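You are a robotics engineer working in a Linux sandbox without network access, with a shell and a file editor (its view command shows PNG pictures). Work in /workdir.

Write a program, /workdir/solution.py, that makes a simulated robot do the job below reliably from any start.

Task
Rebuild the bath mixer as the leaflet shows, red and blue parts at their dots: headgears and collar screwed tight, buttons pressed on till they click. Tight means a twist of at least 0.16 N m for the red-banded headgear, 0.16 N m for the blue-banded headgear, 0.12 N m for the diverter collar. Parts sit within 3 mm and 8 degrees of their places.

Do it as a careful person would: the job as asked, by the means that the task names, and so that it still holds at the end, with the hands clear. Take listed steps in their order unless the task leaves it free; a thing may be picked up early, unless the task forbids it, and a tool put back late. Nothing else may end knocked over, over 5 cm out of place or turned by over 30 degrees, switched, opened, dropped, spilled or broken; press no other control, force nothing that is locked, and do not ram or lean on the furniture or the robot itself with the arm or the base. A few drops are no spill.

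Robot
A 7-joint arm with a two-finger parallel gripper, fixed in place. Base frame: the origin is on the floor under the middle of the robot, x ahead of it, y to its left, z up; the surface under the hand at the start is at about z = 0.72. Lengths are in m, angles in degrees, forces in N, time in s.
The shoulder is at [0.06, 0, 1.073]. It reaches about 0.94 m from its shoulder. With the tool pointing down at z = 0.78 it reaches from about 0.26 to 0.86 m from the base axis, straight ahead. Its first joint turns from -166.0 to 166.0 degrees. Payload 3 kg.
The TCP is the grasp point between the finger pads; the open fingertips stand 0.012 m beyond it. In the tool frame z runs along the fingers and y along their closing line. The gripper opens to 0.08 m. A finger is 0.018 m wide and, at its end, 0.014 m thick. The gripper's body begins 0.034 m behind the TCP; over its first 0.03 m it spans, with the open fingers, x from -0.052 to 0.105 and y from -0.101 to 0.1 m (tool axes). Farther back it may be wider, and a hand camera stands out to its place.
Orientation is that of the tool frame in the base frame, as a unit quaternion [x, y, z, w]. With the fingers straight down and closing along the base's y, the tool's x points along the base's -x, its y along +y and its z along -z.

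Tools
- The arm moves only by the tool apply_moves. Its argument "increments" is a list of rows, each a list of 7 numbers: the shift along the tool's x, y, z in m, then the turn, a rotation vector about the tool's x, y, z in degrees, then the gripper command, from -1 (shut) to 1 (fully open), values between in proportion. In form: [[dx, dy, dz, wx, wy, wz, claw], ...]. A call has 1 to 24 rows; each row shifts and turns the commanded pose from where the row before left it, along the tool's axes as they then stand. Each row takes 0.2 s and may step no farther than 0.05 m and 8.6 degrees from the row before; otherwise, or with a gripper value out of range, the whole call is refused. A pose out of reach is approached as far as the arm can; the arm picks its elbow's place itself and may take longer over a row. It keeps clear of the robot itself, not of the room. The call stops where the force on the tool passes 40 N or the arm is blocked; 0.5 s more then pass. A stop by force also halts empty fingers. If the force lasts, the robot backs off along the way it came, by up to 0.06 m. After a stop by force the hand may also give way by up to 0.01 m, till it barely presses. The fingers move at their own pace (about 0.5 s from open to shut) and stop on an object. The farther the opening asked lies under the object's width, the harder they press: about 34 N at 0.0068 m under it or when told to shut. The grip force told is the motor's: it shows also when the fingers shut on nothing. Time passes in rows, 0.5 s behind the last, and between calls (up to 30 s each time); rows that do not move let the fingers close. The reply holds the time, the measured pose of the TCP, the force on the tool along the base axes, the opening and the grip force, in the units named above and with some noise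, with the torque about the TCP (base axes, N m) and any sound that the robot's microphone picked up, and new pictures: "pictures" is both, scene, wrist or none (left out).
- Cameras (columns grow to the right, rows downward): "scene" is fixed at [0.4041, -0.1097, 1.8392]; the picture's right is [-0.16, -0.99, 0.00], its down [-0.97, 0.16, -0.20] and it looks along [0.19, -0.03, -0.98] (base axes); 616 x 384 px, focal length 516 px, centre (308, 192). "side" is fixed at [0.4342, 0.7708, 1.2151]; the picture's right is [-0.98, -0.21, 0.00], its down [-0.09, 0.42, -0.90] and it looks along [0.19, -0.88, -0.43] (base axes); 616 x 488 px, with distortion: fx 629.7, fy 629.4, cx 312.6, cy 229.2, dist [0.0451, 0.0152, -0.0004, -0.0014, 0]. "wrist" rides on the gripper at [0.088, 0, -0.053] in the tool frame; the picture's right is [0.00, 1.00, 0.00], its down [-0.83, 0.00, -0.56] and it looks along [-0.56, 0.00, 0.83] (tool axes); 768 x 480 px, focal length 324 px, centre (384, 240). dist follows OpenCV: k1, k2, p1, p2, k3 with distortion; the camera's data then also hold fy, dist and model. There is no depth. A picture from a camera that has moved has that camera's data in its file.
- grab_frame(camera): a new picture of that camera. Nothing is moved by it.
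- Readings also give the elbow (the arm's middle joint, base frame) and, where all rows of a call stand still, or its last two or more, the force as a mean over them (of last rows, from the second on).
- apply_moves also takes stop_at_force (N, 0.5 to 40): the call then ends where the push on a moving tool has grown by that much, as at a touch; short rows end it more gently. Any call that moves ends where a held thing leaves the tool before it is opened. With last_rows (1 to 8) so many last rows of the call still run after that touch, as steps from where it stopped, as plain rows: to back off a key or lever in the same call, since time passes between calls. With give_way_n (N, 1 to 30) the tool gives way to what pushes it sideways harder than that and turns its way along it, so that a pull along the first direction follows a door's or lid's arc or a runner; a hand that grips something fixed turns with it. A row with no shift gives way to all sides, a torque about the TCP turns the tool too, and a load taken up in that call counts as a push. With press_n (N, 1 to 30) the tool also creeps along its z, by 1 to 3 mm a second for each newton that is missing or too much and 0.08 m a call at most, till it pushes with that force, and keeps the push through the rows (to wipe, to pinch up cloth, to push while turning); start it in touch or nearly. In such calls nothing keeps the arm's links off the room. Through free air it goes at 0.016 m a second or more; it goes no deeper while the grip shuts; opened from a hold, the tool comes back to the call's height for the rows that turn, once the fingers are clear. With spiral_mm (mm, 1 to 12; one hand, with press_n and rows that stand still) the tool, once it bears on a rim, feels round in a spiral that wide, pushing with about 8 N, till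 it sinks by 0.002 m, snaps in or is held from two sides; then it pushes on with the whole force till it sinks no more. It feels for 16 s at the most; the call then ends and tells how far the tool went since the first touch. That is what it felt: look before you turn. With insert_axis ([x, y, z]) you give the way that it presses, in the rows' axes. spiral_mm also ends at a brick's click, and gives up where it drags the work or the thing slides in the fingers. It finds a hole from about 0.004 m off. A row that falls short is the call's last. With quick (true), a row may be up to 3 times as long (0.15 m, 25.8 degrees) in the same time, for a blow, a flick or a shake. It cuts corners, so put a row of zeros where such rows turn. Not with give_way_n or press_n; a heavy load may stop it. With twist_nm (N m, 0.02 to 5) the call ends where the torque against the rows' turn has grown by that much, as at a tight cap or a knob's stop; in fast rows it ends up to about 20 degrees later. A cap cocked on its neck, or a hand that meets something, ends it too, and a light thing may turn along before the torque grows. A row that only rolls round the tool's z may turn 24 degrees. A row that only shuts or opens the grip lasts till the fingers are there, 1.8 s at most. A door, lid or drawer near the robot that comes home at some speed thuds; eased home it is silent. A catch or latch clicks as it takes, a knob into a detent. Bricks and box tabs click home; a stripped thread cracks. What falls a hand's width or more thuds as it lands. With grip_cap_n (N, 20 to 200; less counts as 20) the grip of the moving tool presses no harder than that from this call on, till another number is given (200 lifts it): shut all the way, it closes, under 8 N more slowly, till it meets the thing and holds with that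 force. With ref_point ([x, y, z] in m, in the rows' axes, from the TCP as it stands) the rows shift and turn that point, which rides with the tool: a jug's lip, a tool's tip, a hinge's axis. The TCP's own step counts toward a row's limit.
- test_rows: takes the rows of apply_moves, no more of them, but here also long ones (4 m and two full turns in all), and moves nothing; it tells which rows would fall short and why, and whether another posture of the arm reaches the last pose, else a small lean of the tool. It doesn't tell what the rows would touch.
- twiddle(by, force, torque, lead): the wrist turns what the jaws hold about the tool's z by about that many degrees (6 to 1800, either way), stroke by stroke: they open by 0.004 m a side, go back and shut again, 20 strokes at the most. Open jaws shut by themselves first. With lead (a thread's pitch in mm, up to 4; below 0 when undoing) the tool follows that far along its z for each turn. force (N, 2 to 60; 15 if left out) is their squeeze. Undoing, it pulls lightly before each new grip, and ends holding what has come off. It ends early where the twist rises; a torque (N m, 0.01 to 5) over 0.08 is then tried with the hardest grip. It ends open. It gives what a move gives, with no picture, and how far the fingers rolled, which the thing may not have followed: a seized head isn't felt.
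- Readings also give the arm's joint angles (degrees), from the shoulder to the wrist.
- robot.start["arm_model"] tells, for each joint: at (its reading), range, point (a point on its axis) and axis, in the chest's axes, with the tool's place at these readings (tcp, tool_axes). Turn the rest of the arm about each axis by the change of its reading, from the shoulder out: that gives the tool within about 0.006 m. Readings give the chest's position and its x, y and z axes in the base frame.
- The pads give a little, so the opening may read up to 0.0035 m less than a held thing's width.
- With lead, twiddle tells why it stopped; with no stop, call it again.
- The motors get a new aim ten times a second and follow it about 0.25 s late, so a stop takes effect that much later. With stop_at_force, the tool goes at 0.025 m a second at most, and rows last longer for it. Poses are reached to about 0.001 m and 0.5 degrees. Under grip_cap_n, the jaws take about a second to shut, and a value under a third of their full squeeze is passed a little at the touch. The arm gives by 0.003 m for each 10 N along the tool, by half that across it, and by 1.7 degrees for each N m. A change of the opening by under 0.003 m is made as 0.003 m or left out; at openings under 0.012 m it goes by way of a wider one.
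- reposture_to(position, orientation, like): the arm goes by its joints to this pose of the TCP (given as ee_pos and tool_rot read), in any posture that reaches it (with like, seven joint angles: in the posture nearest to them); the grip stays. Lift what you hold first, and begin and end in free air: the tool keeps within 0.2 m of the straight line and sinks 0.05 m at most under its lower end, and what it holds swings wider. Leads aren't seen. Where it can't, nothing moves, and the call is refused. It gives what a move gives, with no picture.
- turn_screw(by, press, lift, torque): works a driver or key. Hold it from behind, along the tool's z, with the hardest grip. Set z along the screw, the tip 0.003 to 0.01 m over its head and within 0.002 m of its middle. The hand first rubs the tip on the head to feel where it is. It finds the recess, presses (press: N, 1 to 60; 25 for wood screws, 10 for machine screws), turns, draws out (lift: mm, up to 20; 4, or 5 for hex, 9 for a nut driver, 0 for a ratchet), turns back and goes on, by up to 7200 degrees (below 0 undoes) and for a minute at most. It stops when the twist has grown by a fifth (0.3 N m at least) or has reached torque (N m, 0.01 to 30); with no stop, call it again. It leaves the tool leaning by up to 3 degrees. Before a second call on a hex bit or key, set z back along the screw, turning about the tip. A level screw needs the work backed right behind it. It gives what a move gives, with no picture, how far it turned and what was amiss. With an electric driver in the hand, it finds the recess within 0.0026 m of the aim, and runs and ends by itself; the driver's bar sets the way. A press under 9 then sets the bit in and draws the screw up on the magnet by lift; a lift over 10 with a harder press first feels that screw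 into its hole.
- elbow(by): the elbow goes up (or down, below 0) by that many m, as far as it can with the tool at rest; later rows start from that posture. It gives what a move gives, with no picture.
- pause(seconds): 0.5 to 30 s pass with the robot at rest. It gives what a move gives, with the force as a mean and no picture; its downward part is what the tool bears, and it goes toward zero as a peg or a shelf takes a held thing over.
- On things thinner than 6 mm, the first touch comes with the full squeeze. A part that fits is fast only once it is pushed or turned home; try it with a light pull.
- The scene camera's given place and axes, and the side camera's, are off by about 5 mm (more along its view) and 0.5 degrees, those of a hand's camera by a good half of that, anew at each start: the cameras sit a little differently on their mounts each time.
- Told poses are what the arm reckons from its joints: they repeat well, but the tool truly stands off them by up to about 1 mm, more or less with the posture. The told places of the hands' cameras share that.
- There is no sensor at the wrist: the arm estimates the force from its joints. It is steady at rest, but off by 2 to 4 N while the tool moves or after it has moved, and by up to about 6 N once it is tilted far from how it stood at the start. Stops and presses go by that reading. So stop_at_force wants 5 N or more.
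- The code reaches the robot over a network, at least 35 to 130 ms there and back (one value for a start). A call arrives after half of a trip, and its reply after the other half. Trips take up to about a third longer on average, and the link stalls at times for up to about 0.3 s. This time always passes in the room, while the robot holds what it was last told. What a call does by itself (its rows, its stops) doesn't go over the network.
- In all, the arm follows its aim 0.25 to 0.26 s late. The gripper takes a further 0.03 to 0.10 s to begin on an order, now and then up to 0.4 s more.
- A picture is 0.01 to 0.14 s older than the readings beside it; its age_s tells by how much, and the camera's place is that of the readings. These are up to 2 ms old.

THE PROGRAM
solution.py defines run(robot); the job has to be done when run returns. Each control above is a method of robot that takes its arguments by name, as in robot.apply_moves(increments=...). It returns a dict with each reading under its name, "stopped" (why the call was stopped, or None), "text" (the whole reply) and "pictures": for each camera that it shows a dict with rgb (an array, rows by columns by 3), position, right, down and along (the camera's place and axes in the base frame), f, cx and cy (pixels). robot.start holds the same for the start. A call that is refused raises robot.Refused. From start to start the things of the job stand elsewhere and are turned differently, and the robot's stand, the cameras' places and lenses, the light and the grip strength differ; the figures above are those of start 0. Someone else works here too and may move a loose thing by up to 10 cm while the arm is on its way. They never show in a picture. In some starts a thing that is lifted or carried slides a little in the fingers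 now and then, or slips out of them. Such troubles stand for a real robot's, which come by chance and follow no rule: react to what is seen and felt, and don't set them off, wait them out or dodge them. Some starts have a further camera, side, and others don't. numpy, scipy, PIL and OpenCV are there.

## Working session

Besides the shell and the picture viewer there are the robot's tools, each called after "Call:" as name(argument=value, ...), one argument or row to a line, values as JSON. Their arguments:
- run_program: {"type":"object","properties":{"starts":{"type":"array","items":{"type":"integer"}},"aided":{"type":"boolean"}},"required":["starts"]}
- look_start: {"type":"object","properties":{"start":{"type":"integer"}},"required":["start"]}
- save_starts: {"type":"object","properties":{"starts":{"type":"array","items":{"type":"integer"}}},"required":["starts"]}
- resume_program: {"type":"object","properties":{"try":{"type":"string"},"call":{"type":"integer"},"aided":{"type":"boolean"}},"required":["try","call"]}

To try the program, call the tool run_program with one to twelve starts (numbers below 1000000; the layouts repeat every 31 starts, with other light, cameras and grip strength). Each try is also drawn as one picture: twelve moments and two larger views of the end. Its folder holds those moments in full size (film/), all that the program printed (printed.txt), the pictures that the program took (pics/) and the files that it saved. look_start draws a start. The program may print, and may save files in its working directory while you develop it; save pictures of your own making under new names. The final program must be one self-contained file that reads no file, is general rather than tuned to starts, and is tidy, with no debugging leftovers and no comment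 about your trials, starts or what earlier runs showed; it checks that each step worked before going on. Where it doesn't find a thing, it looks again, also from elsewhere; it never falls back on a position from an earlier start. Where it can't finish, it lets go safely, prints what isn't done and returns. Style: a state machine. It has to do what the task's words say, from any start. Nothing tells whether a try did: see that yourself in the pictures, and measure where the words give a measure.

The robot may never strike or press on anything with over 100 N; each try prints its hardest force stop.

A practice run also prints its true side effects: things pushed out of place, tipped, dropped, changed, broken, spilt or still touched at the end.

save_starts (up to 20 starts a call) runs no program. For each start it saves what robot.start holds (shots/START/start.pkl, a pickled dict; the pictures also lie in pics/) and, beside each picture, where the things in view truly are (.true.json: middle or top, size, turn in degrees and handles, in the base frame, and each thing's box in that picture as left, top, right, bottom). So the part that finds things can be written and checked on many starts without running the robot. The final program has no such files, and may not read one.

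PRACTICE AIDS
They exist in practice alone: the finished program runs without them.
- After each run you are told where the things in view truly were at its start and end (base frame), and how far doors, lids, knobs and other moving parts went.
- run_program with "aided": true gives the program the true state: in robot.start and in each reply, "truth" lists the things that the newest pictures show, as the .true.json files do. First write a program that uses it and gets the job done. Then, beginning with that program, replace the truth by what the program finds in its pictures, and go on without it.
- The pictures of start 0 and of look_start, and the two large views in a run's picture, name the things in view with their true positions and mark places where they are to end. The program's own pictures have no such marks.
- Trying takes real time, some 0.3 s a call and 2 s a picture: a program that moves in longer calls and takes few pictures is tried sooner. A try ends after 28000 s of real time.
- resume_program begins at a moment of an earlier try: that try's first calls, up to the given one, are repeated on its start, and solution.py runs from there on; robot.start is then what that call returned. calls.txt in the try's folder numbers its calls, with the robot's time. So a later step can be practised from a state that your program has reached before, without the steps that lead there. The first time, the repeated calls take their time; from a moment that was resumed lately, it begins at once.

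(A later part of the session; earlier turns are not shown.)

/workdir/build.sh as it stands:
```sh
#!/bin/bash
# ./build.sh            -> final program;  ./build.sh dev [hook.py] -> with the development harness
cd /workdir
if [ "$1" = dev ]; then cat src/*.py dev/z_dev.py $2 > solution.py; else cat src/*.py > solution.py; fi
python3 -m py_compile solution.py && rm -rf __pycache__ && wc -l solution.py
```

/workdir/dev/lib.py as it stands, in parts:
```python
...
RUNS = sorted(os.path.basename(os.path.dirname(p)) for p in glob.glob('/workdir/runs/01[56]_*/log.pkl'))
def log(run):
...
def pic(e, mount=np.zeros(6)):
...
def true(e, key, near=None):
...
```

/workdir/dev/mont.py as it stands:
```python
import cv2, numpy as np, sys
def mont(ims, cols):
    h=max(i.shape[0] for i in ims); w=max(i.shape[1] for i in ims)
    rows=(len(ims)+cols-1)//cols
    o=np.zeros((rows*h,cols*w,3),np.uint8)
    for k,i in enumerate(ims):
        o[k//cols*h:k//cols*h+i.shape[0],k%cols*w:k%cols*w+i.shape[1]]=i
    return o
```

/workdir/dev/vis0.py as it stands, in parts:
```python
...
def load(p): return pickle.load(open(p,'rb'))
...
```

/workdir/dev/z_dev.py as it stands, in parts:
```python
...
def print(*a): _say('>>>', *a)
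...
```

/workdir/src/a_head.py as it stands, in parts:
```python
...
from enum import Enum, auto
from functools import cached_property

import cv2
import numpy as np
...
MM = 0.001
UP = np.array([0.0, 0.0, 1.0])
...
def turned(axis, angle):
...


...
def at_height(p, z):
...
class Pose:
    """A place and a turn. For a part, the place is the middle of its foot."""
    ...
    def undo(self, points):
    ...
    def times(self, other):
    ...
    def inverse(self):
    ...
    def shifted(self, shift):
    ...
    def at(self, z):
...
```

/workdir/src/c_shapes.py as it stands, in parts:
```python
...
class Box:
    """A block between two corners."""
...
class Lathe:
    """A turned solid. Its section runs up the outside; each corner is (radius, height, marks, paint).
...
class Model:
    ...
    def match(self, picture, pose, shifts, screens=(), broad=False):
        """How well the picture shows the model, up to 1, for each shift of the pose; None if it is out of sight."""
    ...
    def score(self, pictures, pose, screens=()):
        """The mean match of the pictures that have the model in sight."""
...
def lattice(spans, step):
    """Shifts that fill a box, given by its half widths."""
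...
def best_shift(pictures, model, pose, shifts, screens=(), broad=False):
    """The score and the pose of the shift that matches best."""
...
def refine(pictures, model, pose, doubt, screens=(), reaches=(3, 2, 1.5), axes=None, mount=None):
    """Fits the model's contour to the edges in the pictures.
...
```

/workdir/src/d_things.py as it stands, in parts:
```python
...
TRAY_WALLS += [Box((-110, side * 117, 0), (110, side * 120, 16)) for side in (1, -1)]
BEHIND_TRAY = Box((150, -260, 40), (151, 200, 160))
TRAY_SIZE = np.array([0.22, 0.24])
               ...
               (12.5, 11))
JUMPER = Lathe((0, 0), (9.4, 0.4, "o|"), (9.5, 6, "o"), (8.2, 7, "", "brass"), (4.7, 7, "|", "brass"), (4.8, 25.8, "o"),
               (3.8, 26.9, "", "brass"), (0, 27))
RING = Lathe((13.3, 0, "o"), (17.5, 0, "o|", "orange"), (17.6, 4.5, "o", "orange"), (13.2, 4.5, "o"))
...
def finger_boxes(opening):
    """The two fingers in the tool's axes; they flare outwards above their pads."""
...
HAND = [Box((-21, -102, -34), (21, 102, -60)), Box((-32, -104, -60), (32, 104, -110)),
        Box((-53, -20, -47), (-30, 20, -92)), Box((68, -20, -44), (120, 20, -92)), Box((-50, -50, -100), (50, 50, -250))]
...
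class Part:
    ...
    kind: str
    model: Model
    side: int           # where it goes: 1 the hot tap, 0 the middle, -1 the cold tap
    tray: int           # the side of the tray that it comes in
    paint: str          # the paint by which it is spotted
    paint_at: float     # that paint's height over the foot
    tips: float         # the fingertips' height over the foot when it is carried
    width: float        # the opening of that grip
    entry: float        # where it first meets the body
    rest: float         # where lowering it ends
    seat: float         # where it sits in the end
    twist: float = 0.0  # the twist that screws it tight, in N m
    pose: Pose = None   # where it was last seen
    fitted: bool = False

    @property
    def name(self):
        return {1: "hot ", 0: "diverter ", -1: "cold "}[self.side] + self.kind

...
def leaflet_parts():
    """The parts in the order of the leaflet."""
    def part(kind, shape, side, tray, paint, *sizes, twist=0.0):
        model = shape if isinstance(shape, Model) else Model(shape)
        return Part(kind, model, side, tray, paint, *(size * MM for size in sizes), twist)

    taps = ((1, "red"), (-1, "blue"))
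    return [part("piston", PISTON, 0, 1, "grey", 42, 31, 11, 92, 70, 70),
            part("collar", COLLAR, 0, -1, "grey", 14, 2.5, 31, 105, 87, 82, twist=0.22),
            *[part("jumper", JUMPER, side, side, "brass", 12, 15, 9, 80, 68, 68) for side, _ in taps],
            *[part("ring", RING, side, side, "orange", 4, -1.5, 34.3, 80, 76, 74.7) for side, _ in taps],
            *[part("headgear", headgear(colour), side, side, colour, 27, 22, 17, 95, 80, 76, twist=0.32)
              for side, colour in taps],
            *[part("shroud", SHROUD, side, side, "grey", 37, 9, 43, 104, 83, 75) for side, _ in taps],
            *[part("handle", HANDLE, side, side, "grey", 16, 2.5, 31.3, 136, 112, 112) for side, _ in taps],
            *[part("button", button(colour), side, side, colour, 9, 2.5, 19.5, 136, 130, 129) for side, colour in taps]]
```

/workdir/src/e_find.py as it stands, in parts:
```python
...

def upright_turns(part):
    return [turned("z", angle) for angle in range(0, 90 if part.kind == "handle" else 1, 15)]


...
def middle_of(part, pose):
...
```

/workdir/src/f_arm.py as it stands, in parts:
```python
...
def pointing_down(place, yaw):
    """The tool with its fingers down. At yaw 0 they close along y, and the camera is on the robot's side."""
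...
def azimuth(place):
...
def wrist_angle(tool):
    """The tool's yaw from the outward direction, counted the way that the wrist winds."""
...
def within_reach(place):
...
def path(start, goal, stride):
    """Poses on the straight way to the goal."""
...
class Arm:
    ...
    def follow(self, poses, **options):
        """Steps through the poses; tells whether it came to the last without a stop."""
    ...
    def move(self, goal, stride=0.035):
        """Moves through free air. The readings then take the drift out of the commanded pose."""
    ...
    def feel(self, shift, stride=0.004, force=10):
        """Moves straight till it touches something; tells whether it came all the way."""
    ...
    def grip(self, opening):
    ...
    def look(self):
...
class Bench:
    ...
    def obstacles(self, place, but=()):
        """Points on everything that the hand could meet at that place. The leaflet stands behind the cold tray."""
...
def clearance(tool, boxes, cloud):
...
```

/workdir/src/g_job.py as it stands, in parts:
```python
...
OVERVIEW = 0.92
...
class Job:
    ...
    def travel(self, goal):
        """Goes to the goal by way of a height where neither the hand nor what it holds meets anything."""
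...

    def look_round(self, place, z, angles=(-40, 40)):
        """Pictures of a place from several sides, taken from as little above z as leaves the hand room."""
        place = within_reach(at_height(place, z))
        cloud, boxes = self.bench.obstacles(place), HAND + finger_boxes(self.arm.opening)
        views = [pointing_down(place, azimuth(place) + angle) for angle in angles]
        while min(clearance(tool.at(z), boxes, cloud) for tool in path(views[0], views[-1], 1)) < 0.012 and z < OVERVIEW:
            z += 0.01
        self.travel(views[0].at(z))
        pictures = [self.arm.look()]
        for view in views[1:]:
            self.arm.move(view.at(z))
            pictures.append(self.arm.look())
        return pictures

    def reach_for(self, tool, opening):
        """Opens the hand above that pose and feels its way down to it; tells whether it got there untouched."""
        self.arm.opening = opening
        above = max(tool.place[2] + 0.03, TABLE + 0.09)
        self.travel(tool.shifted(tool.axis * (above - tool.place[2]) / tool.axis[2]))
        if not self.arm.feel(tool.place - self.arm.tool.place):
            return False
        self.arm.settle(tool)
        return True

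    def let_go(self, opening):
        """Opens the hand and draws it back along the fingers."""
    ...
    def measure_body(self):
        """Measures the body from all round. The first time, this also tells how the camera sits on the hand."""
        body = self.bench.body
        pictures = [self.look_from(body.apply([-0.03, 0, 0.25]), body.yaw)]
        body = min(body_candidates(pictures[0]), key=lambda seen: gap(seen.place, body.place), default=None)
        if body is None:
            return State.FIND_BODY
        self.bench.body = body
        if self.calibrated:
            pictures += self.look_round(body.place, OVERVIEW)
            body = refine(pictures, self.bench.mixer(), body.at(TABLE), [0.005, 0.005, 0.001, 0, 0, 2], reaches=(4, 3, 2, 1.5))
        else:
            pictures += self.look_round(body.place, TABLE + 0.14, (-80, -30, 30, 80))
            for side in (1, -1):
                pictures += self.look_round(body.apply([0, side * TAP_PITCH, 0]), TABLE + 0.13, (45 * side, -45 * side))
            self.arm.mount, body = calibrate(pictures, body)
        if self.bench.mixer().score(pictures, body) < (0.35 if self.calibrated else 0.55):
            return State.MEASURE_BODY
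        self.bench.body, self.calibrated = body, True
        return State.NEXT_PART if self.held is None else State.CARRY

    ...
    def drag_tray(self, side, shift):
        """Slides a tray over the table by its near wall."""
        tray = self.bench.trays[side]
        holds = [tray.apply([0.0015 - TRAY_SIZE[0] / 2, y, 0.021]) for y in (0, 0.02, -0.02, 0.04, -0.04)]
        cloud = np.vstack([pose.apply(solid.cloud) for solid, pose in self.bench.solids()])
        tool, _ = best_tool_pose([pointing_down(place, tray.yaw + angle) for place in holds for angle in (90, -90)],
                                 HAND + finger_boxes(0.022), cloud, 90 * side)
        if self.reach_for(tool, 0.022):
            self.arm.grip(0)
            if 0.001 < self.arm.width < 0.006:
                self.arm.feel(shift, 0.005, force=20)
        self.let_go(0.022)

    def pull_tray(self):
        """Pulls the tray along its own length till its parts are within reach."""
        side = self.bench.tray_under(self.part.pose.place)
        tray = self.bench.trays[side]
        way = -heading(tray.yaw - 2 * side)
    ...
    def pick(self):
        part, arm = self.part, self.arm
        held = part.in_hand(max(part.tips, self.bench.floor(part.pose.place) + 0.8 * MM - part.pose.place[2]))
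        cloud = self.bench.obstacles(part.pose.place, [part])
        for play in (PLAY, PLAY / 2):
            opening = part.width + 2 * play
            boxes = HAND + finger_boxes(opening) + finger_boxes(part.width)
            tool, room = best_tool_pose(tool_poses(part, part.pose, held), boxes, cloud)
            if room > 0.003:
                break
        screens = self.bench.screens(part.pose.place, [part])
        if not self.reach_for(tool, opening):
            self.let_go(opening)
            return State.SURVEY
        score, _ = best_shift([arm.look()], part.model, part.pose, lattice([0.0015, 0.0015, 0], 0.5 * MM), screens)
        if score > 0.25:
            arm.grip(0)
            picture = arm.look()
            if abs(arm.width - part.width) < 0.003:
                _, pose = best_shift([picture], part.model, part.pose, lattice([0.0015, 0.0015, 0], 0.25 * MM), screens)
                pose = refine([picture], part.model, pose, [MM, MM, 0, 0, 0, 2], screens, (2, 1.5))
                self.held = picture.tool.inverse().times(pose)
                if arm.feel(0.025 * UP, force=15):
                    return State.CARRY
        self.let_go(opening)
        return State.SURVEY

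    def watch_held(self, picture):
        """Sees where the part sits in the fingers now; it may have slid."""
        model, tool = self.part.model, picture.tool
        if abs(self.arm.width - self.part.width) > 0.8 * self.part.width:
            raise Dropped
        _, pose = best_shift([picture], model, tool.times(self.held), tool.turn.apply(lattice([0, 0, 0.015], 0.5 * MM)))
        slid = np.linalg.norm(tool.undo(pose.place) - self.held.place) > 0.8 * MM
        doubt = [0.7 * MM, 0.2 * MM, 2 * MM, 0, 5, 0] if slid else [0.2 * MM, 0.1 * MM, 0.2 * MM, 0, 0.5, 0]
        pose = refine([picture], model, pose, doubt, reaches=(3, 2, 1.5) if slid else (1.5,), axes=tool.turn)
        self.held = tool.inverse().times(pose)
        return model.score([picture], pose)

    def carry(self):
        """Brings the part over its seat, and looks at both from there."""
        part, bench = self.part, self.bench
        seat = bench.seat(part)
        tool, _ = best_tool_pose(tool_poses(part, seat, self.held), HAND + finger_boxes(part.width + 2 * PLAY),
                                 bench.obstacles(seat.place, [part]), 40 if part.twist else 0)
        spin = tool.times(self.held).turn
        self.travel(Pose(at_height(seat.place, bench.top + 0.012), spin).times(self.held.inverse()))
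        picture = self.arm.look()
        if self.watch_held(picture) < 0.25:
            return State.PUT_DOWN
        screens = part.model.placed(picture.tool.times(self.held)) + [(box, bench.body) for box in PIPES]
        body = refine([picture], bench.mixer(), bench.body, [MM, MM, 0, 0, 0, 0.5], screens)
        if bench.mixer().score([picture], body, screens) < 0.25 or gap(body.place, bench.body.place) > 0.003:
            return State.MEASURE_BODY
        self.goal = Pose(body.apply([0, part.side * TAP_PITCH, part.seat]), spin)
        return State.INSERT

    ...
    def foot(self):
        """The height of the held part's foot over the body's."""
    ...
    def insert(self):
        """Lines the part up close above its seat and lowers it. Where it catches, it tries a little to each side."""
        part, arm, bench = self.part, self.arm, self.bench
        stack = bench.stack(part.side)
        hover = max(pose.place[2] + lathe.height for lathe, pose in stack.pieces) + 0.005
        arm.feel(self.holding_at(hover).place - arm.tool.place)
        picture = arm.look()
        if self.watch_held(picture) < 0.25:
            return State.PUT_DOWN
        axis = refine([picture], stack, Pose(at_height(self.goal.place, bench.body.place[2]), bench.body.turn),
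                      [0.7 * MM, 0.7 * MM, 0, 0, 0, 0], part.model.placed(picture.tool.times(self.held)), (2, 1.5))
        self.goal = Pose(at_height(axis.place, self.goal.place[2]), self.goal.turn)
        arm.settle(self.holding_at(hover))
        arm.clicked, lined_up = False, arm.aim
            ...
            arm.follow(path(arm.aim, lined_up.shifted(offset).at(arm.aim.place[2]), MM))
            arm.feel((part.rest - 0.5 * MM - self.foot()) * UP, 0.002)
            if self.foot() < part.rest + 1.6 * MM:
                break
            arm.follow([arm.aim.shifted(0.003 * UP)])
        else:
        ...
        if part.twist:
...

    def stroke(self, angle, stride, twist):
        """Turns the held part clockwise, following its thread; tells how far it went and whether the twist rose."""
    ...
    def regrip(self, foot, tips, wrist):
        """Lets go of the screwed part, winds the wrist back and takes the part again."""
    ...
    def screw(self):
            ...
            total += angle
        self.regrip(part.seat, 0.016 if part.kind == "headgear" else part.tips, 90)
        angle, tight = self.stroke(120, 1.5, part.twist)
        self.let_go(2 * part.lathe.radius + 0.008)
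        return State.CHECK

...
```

View /workdir/tmp/m1.png

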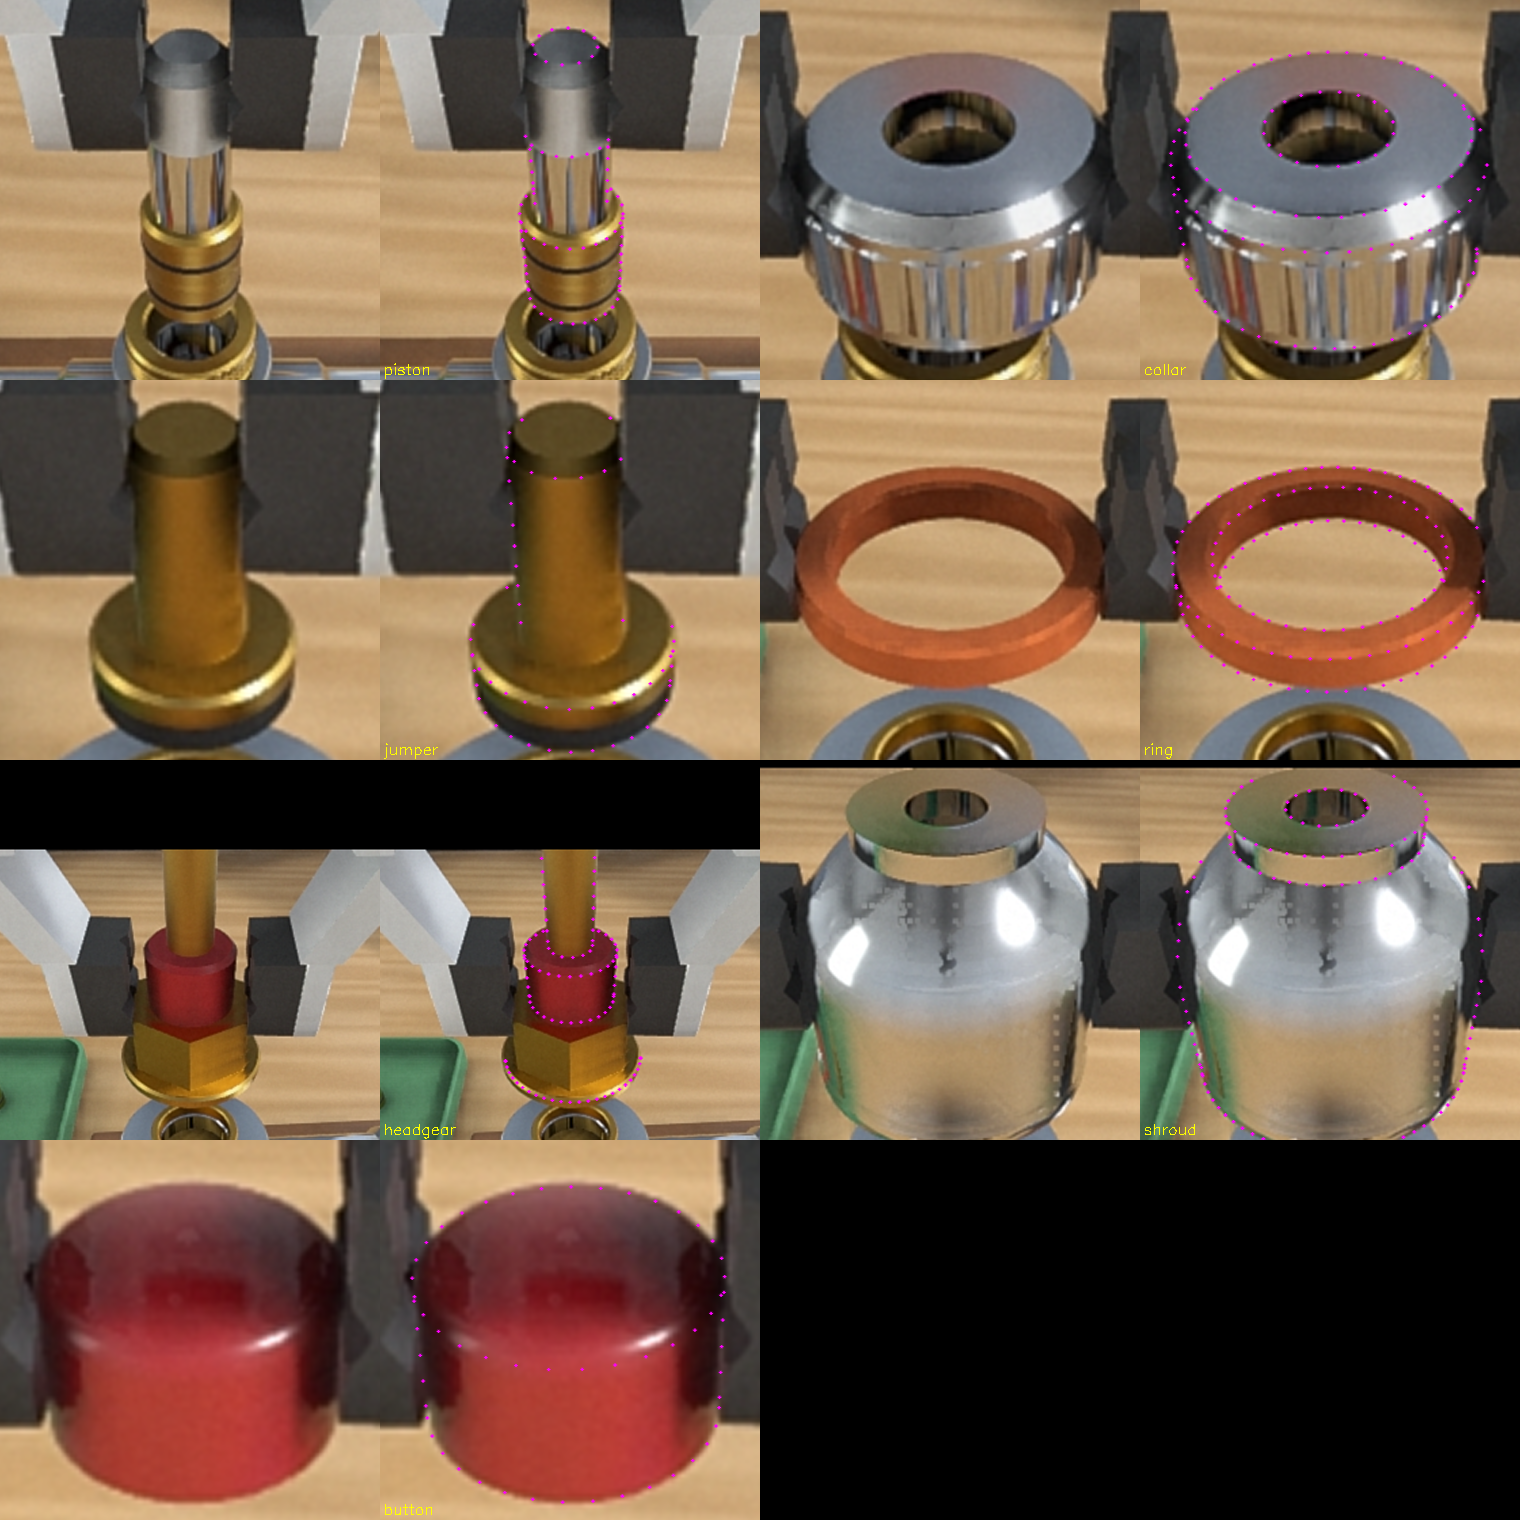

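```bash
cd /workdir && python3 - <<'E'
p='/workdir/src/d_things.py'; s=open(p).read()
s=s.replace('''JUMPER = Lathe((0, 0), (9.4, 0.4, "o|"), (9.5, 6, "o"), (8.2, 7, "", "brass"), (4.7, 7, "|", "brass"), (4.8, 25.8, "o"),
               (3.8, 26.9, "", "brass"), (0, 27))''','''JUMPER = Lathe((0, 0), (9.1, 0.2, "o"), (9.1, 3), (9.5, 3.1, "o|"), (9.5, 6, "o"), (8.2, 7, "", "brass"), (4.7, 7, "|", "brass"),
               (4.8, 25.8, "o"), (3.9, 27, "o", "brass"), (0, 27))''')
s=s.replace('''    entry: float        # where it first meets the body
    rest: float         # where lowering it ends
''','''    catch: float        # the lowest height at which it can catch on an edge
    rest: float         # where lowering it ends
''')
s=s.replace('14, 2.5, 31, 105, 87, 82','14, 2.5, 31, 92, 87, 82').replace('colour, 27, 22, 17, 95, 80, 76','colour, 27, 22, 17, 88, 80, 76')
s=s.replace('37, 9, 43, 104, 83, 75','37, 9, 43, 92, 83, 75').replace('16, 2.5, 31.3, 136, 112, 112','16, 2.5, 31.3, 120, 112, 112').replace('9, 2.5, 19.5, 136, 130, 129','9, 2.5, 19.5, 134, 130, 129')
s=s.replace('42, 31, 11, 92, 70, 70','42, 31, 11, 80, 70, 70')
open(p,'w').write(s)

p='/workdir/src/e_find.py'; s=open(p).read()
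s=s.replace('''def upright_turns(part):''','''def watch(picture, part, held):
    """The score and the pose, in the tool's axes, of a carried part that may have slid down in the fingers."""
    tool, slides = picture.tool, np.arange(-1, 15, 0.25) * MM
    scores = part.model.match(picture, tool.times(held), np.outer(slides, tool.axis))
    if scores is None:
        return -1.0, held
    best = np.argmax(scores + 0.06 * (np.abs(slides) < 0.6 * MM))
    if abs(slides[best]) < 0.6 * MM:
        return scores[best], held
    pose = tool.times(held.shifted(slides[best] * UP))
    pose = refine([picture], part.model, pose, [0.1 * MM, 0.1 * MM, 2 * MM, 0, 4, 0], axes=tool.turn)
    return part.model.score([picture], pose), tool.inverse().times(pose)


def upright_turns(part):''')
open(p,'w').write(s)
E
cat > dev/watch.py <<'E'
from lib import *
CAL=pickle.load(open('tmp/cal.pkl','rb')); PARTS=leaflet_parts(); S={}
for r in RUNS:
    L=log(r); m=CAL[r][0]
    for p in PARTS:
        k=f'{p.kind}{p.tray}'
        if k+'_hover' not in L: continue
        e=L[k+'_grip']; v=pic(e,m); t=true(e,p.kind); q=Pose(at_height(t['centre'],t['foot_top_z'][0]),turned('z',t['yaw']))
        rel=lambda e,v: v.tool.undo(np.array(true(e,p.kind)['centre']))
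        _,q=best_shift([v],p.model,q,lattice([.002,.002,0],.00025)); q=refine([v],p.model,q,[MM,MM,0,0,0,1],reaches=(2,1.5))
        held=v.tool.inverse().times(q); held.place[1]=0; r0=rel(e,v); h0=held
        for tag in('_hover','_back'):
            if k+tag not in L: continue
            e=L[k+tag]; v=pic(e,m)
            if e['last']['width']<.003: break
            s,held=watch(v,p,held); d=rel(e,v)-r0; mine=middle_of(p,held)-middle_of(p,h0)
            S.setdefault(p.kind,[]).append(s)
            if abs(d[2])>.0016 or abs(mine[2])>.0003: print(r,k+tag,f'{s:.2f} true',np.round(d*1000,1),true(e,p.kind)['tilt'],'mine',np.round(mine*1000,1),f'{180-held.lean:.1f}')
for k,s in S.items(): print(k,len(s),np.round(np.percentile(s,[0,5,50]),2))
E
python3 dev/watch.py
```

```text
015_start11 jumper1_back 0.58 true [-0.7 -0.5  1.7] 0 mine [0.  0.1 0.9] 0.4
015_start11 button1_back 0.51 true [0.4 0.1 2.3] 0 mine [0.2 0.1 3. ] 2.1
015_start2 handle-1_hover 0.46 true [-0.2  0.1  0.8] 4 mine [0.2 0.2 1.2] 1.0
015_start2 handle-1_back 0.39 true [-0.1  0.1  1.6] 4 mine [0.2 0.2 1.2] 1.0
015_start2 button-1_back 0.33 true [-0.3  0.  -0.8] 1 mine [0.2 0.1 0.7] 1.5
015_start5 handle-1_hover 0.20 true [ 0.1 -0.3  0.1] 3 mine [-0.3 -0.  -0.9] 1.9
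015_start5 handle-1_back 0.31 true [-0.6 -0.4  0.7] 4 mine [-0.3 -0.  -0.9] 1.9
015_start7 headgear1_hover 0.54 true [-0.3  0.4  6.2] 2 mine [0.  0.  5.6] 0.1
015_start7 handle1_back 0.34 true [-0.1  0.1  0.5] 4 mine [ 0.  -0.   0.9] 0.1
015_start9 collar-1_back 0.67 true [ 0.4 -0.9  3.4] 0 mine [-0.  -0.4  2.7] 0.4
015_start9 jumper-1_hover 0.54 true [-1.3 -0.6  2.8] 0 mine [ 0.2 -0.2  2.2] 1.0
015_start9 jumper-1_back 0.59 true [-0.5 -0.1  2.4] 0 mine [ 0.2 -0.2  2.2] 1.0
016_start11 jumper1_hover 0.63 true [-0.7 -0.8  2. ] 0 mine [0.1 0.2 2.2] 0.3
016_start11 jumper1_back 0.58 true [-0.8 -0.1  2.3] 0 mine [0.1 0.2 2.2] 0.3
016_start11 shroud1_hover 0.61 true [-0.4 -0.6  2.6] 0 mine [0.  0.1 2.9] 0.1
016_start11 shroud1_back 0.68 true [ 0.3 -0.5  2.6] 0 mine [0.  0.1 2.9] 0.1
016_start13 jumper1_back 0.55 true [ 0.1 -0.1  3.2] 0 mine [0.  0.1 2.7] 0.2
016_start13 headgear-1_hover 0.59 true [-0.5 -0.  15.3] 1 mine [-0.1  0.3 15. ] 0.1
016_start13 headgear-1_back 0.67 true [-0.4  0.8 14.8] 1 mine [-0.1  0.3 15. ] 0.1
016_start16 button-1_hover 0.51 true [-0.7  0.3 -0.2] 0 mine [ 0.2 -0.1  0.7] 2.1
016_start16 button-1_back 0.45 true [-0.3  0.5  0.2] 0 mine [ 0.2 -0.1  0.7] 2.1
016_start20 collar-1_back 0.74 true [-0.3 -0.2  1.4] 0 mine [ 0.  -0.3  1.5] 0.1
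016_start20 headgear1_back 0.64 true [-0.6  0.2  2.7] 0 mine [ 0.2 -0.2  2.2] 0.3
piston 32 [0.25 0.32 0.56]
jumper 64 [0.31 0.4  0.55]
ring 64 [0.49 0.51 0.64]
headgear 59 [0.33 0.37 0.59]
shroud 62 [0.1  0.15 0.52]
handle 16 [0.2  0.22 0.42]
button 60 [0.24 0.29 0.49]
collar 20 [0.4  0.44 0.64]
```

```bash
cd /workdir && python3 - <<'E'
import re
p='/workdir/src/g_job.py'; s=open(p).read()
def cut(s,a,b,new):
    i=s.index(a); j=s.index(b,i); return s[:i]+new+s[j:]
s=cut(s,'    def look_round(','    def reach_for(','''    def look_round(self, place, z, angles=(-85, 85)):
        """Pictures of a place from several sides, from as low and as far apart as leaves the hand room."""
        place = within_reach(at_height(place, z))
        cloud, boxes = self.bench.obstacles(place), HAND + finger_boxes(self.arm.opening)
        for share, lift in product((1, 0.7, 0.45, 0.2), np.arange(0, 0.07, 0.01)):
            views = [pointing_down(place + lift * UP, azimuth(place) + share * angle) for angle in angles]
            if all(clearance(tool, boxes, cloud) > 0.01 for tool in [views[0], *path(views[0], views[-1], 1)]):
                break
        if wrist_angle(self.arm.aim) > 0:
            views.reverse()
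        self.travel(views[0])
        pictures = [self.arm.look()]
        for view in views[1:]:
            self.arm.move(view)
            pictures.append(self.arm.look())
        return pictures

''')
s=s.replace('''self.look_round(body.place, OVERVIEW)''','''self.look_round(body.place, OVERVIEW, (-50, 50))''')
s=s.replace('''TABLE + 0.13, (45 * side, -45 * side))''','''TABLE + 0.13, (-60, 60))''')
s=cut(s,'''            arm.grip(0)
            picture = arm.look()''','''                if arm.feel(0.025''','''            arm.grip(0)
            picture = arm.look()
            if abs(arm.width - part.width) < 0.003:
                held = picture.tool.inverse().times(part.pose)
                held.place[1] = 0
                pose = refine([picture], part.model, picture.tool.times(held), [0, 0.5 * MM, MM, 0, 0, 2], screens, axes=picture.tool.turn)
                self.held = picture.tool.inverse().times(pose)
                self.held.place[1] = 0
''')
s=cut(s,'    def watch_held(','    def carry(','''    def watch_held(self, picture):
        if self.arm.width < 0.3 * self.part.width:
            raise Dropped
        score, self.held = watch(picture, self.part, self.held)
        return score

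''')
s=s.replace('if self.watch_held(picture) < 0.25:','if self.watch_held(picture) < 0.08:')
s=s.replace('''            arm.feel((part.rest - 0.5 * MM - self.foot()) * UP, 0.002)
            if self.foot() < part.rest + 1.6 * MM:
                break
''','''            arm.feel((part.rest - (0.3 if part.kind in ("ring", "shroud") else 3) * MM - self.foot()) * UP, 0.002)
            arm.follow([arm.aim.at(max(arm.aim.place[2], arm.tool.place[2]))])
            if self.foot() < (part.rest + part.catch) / 2:
                break
''')
s=cut(s,'''        self.regrip(part.seat, 0.016''','''        self.let_go(2 *''','''        for _ in range(5):
            self.regrip(part.seat, 0.016 if part.kind == "headgear" else part.tips, 90)
            angle, tight = self.stroke(150, 1.5, part.twist)
            if tight and angle < 12:
                break
''')
open(p,'w').write(s)
p='/workdir/src/a_head.py'; s=open(p).read()
s=s.replace('from functools import cached_property\n','from functools import cached_property\nfrom itertools import product\n')
open(p,'w').write(s)
p='/workdir/src/d_things.py'; s=open(p).read()
s=s.replace('BEHIND_TRAY = Box((150, -260, 40), (151, 200, 160))','BEHIND_TRAY = Box((155, -200, 60), (156, 200, 240))')
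open(p,'w').write(s)
E
./build.sh dev
```

```text
1326 solution.py
```

Call:
run_program(
  starts=[0],
  aided=true,
)

```text
start 0: the program ran to its end; ended at 1572 s after 811 calls; force stops 0; side effects: none; picture: runs/018_start0/film.png
truly, at the start (base frame, m): bath mixer body middle [0.665, -0.084, 0.766], turned -80.0 degrees; tap jumper middle [0.58, 0.27, 0.737], turned -90.0 degrees; fibre sealing ring middle [0.58, 0.15, 0.734], turned -90.0 degrees; bell shroud middle [0.65, 0.15, 0.742], turned -90.0 degrees; crosshead handle middle [0.708, 0.268, 0.732], turned -45.0 degrees; tap jumper middle [0.58, -0.31, 0.737], turned -90.0 degrees; fibre sealing ring middle [0.58, -0.43, 0.734], turned -90.0 degrees; bell shroud middle [0.65, -0.43, 0.742], turned -90.0 degrees; crosshead handle middle [0.708, -0.312, 0.732], turned -45.0 degrees; diverter piston middle [0.716, 0.138, 0.747], turned -90.0 degrees; red-banded headgear middle [0.64, 0.27, 0.754], turned -90.0 degrees; red tap button middle [0.714, 0.198, 0.73], turned -90.0 degrees; blue-banded headgear middle [0.64, -0.31, 0.754], turned -90.0 degrees; blue tap button middle [0.714, -0.382, 0.73], turned -90.0 degrees; diverter collar middle [0.716, -0.442, 0.731], turned -90.0 degrees; hot tap tray middle [0.648, 0.21, 0.728], turned -90.0 degrees
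truly, at the end (base frame, m): bath mixer body middle [0.666, -0.084, 0.766], turned -80.0 degrees; tap jumper middle [0.681, 0.009, 0.802], turned -120.0 degrees; fibre sealing ring middle [0.68, 0.01, 0.797], turned -160.0 degrees; bell shroud middle [0.68, 0.01, 0.814], turned -99.0 degrees; crosshead handle middle [0.681, 0.01, 0.84], turned -171.0 degrees; tap jumper middle [0.711, -0.168, 0.802], turned -70.0 degrees; fibre sealing ring middle [0.711, -0.168, 0.797], turned -100.0 degrees; bell shroud middle [0.711, -0.168, 0.813], turned -60.0 degrees; crosshead handle middle [0.711, -0.168, 0.84], turned -81.0 degrees; diverter piston middle [0.696, -0.079, 0.813], turned -111.0 degrees; red-banded headgear middle [0.681, 0.01, 0.827], turned -59.0 degrees; red tap button middle [0.681, 0.01, 0.856], turned -141.0 degrees; blue-banded headgear middle [0.711, -0.168, 0.826], turned -27.0 degrees; blue tap button middle [0.711, -0.168, 0.855], turned -89.0 degrees; diverter collar middle [0.696, -0.079, 0.809], turned -26.0 degrees; cold tap tray middle [0.648, -0.37, 0.728], turned -91.0 degrees
>>> The mixer is rebuilt. t=1571.7 real=1812 cpu=63 {'FIND_BODY': 1, 'MEASURE_BODY': 1, 'NEXT_PART': 15, 'SURVEY': 15, 'MEASURE': 15, 'PICK': 14, 'CARRY': 14, 'INSERT': 14, 'CHECK': 14, 'PULL_TRAY': 1, 'SCREW': 3, 'PRESS': 2, 'RETURN_TRAYS': 2, 'PARK': 1}
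```

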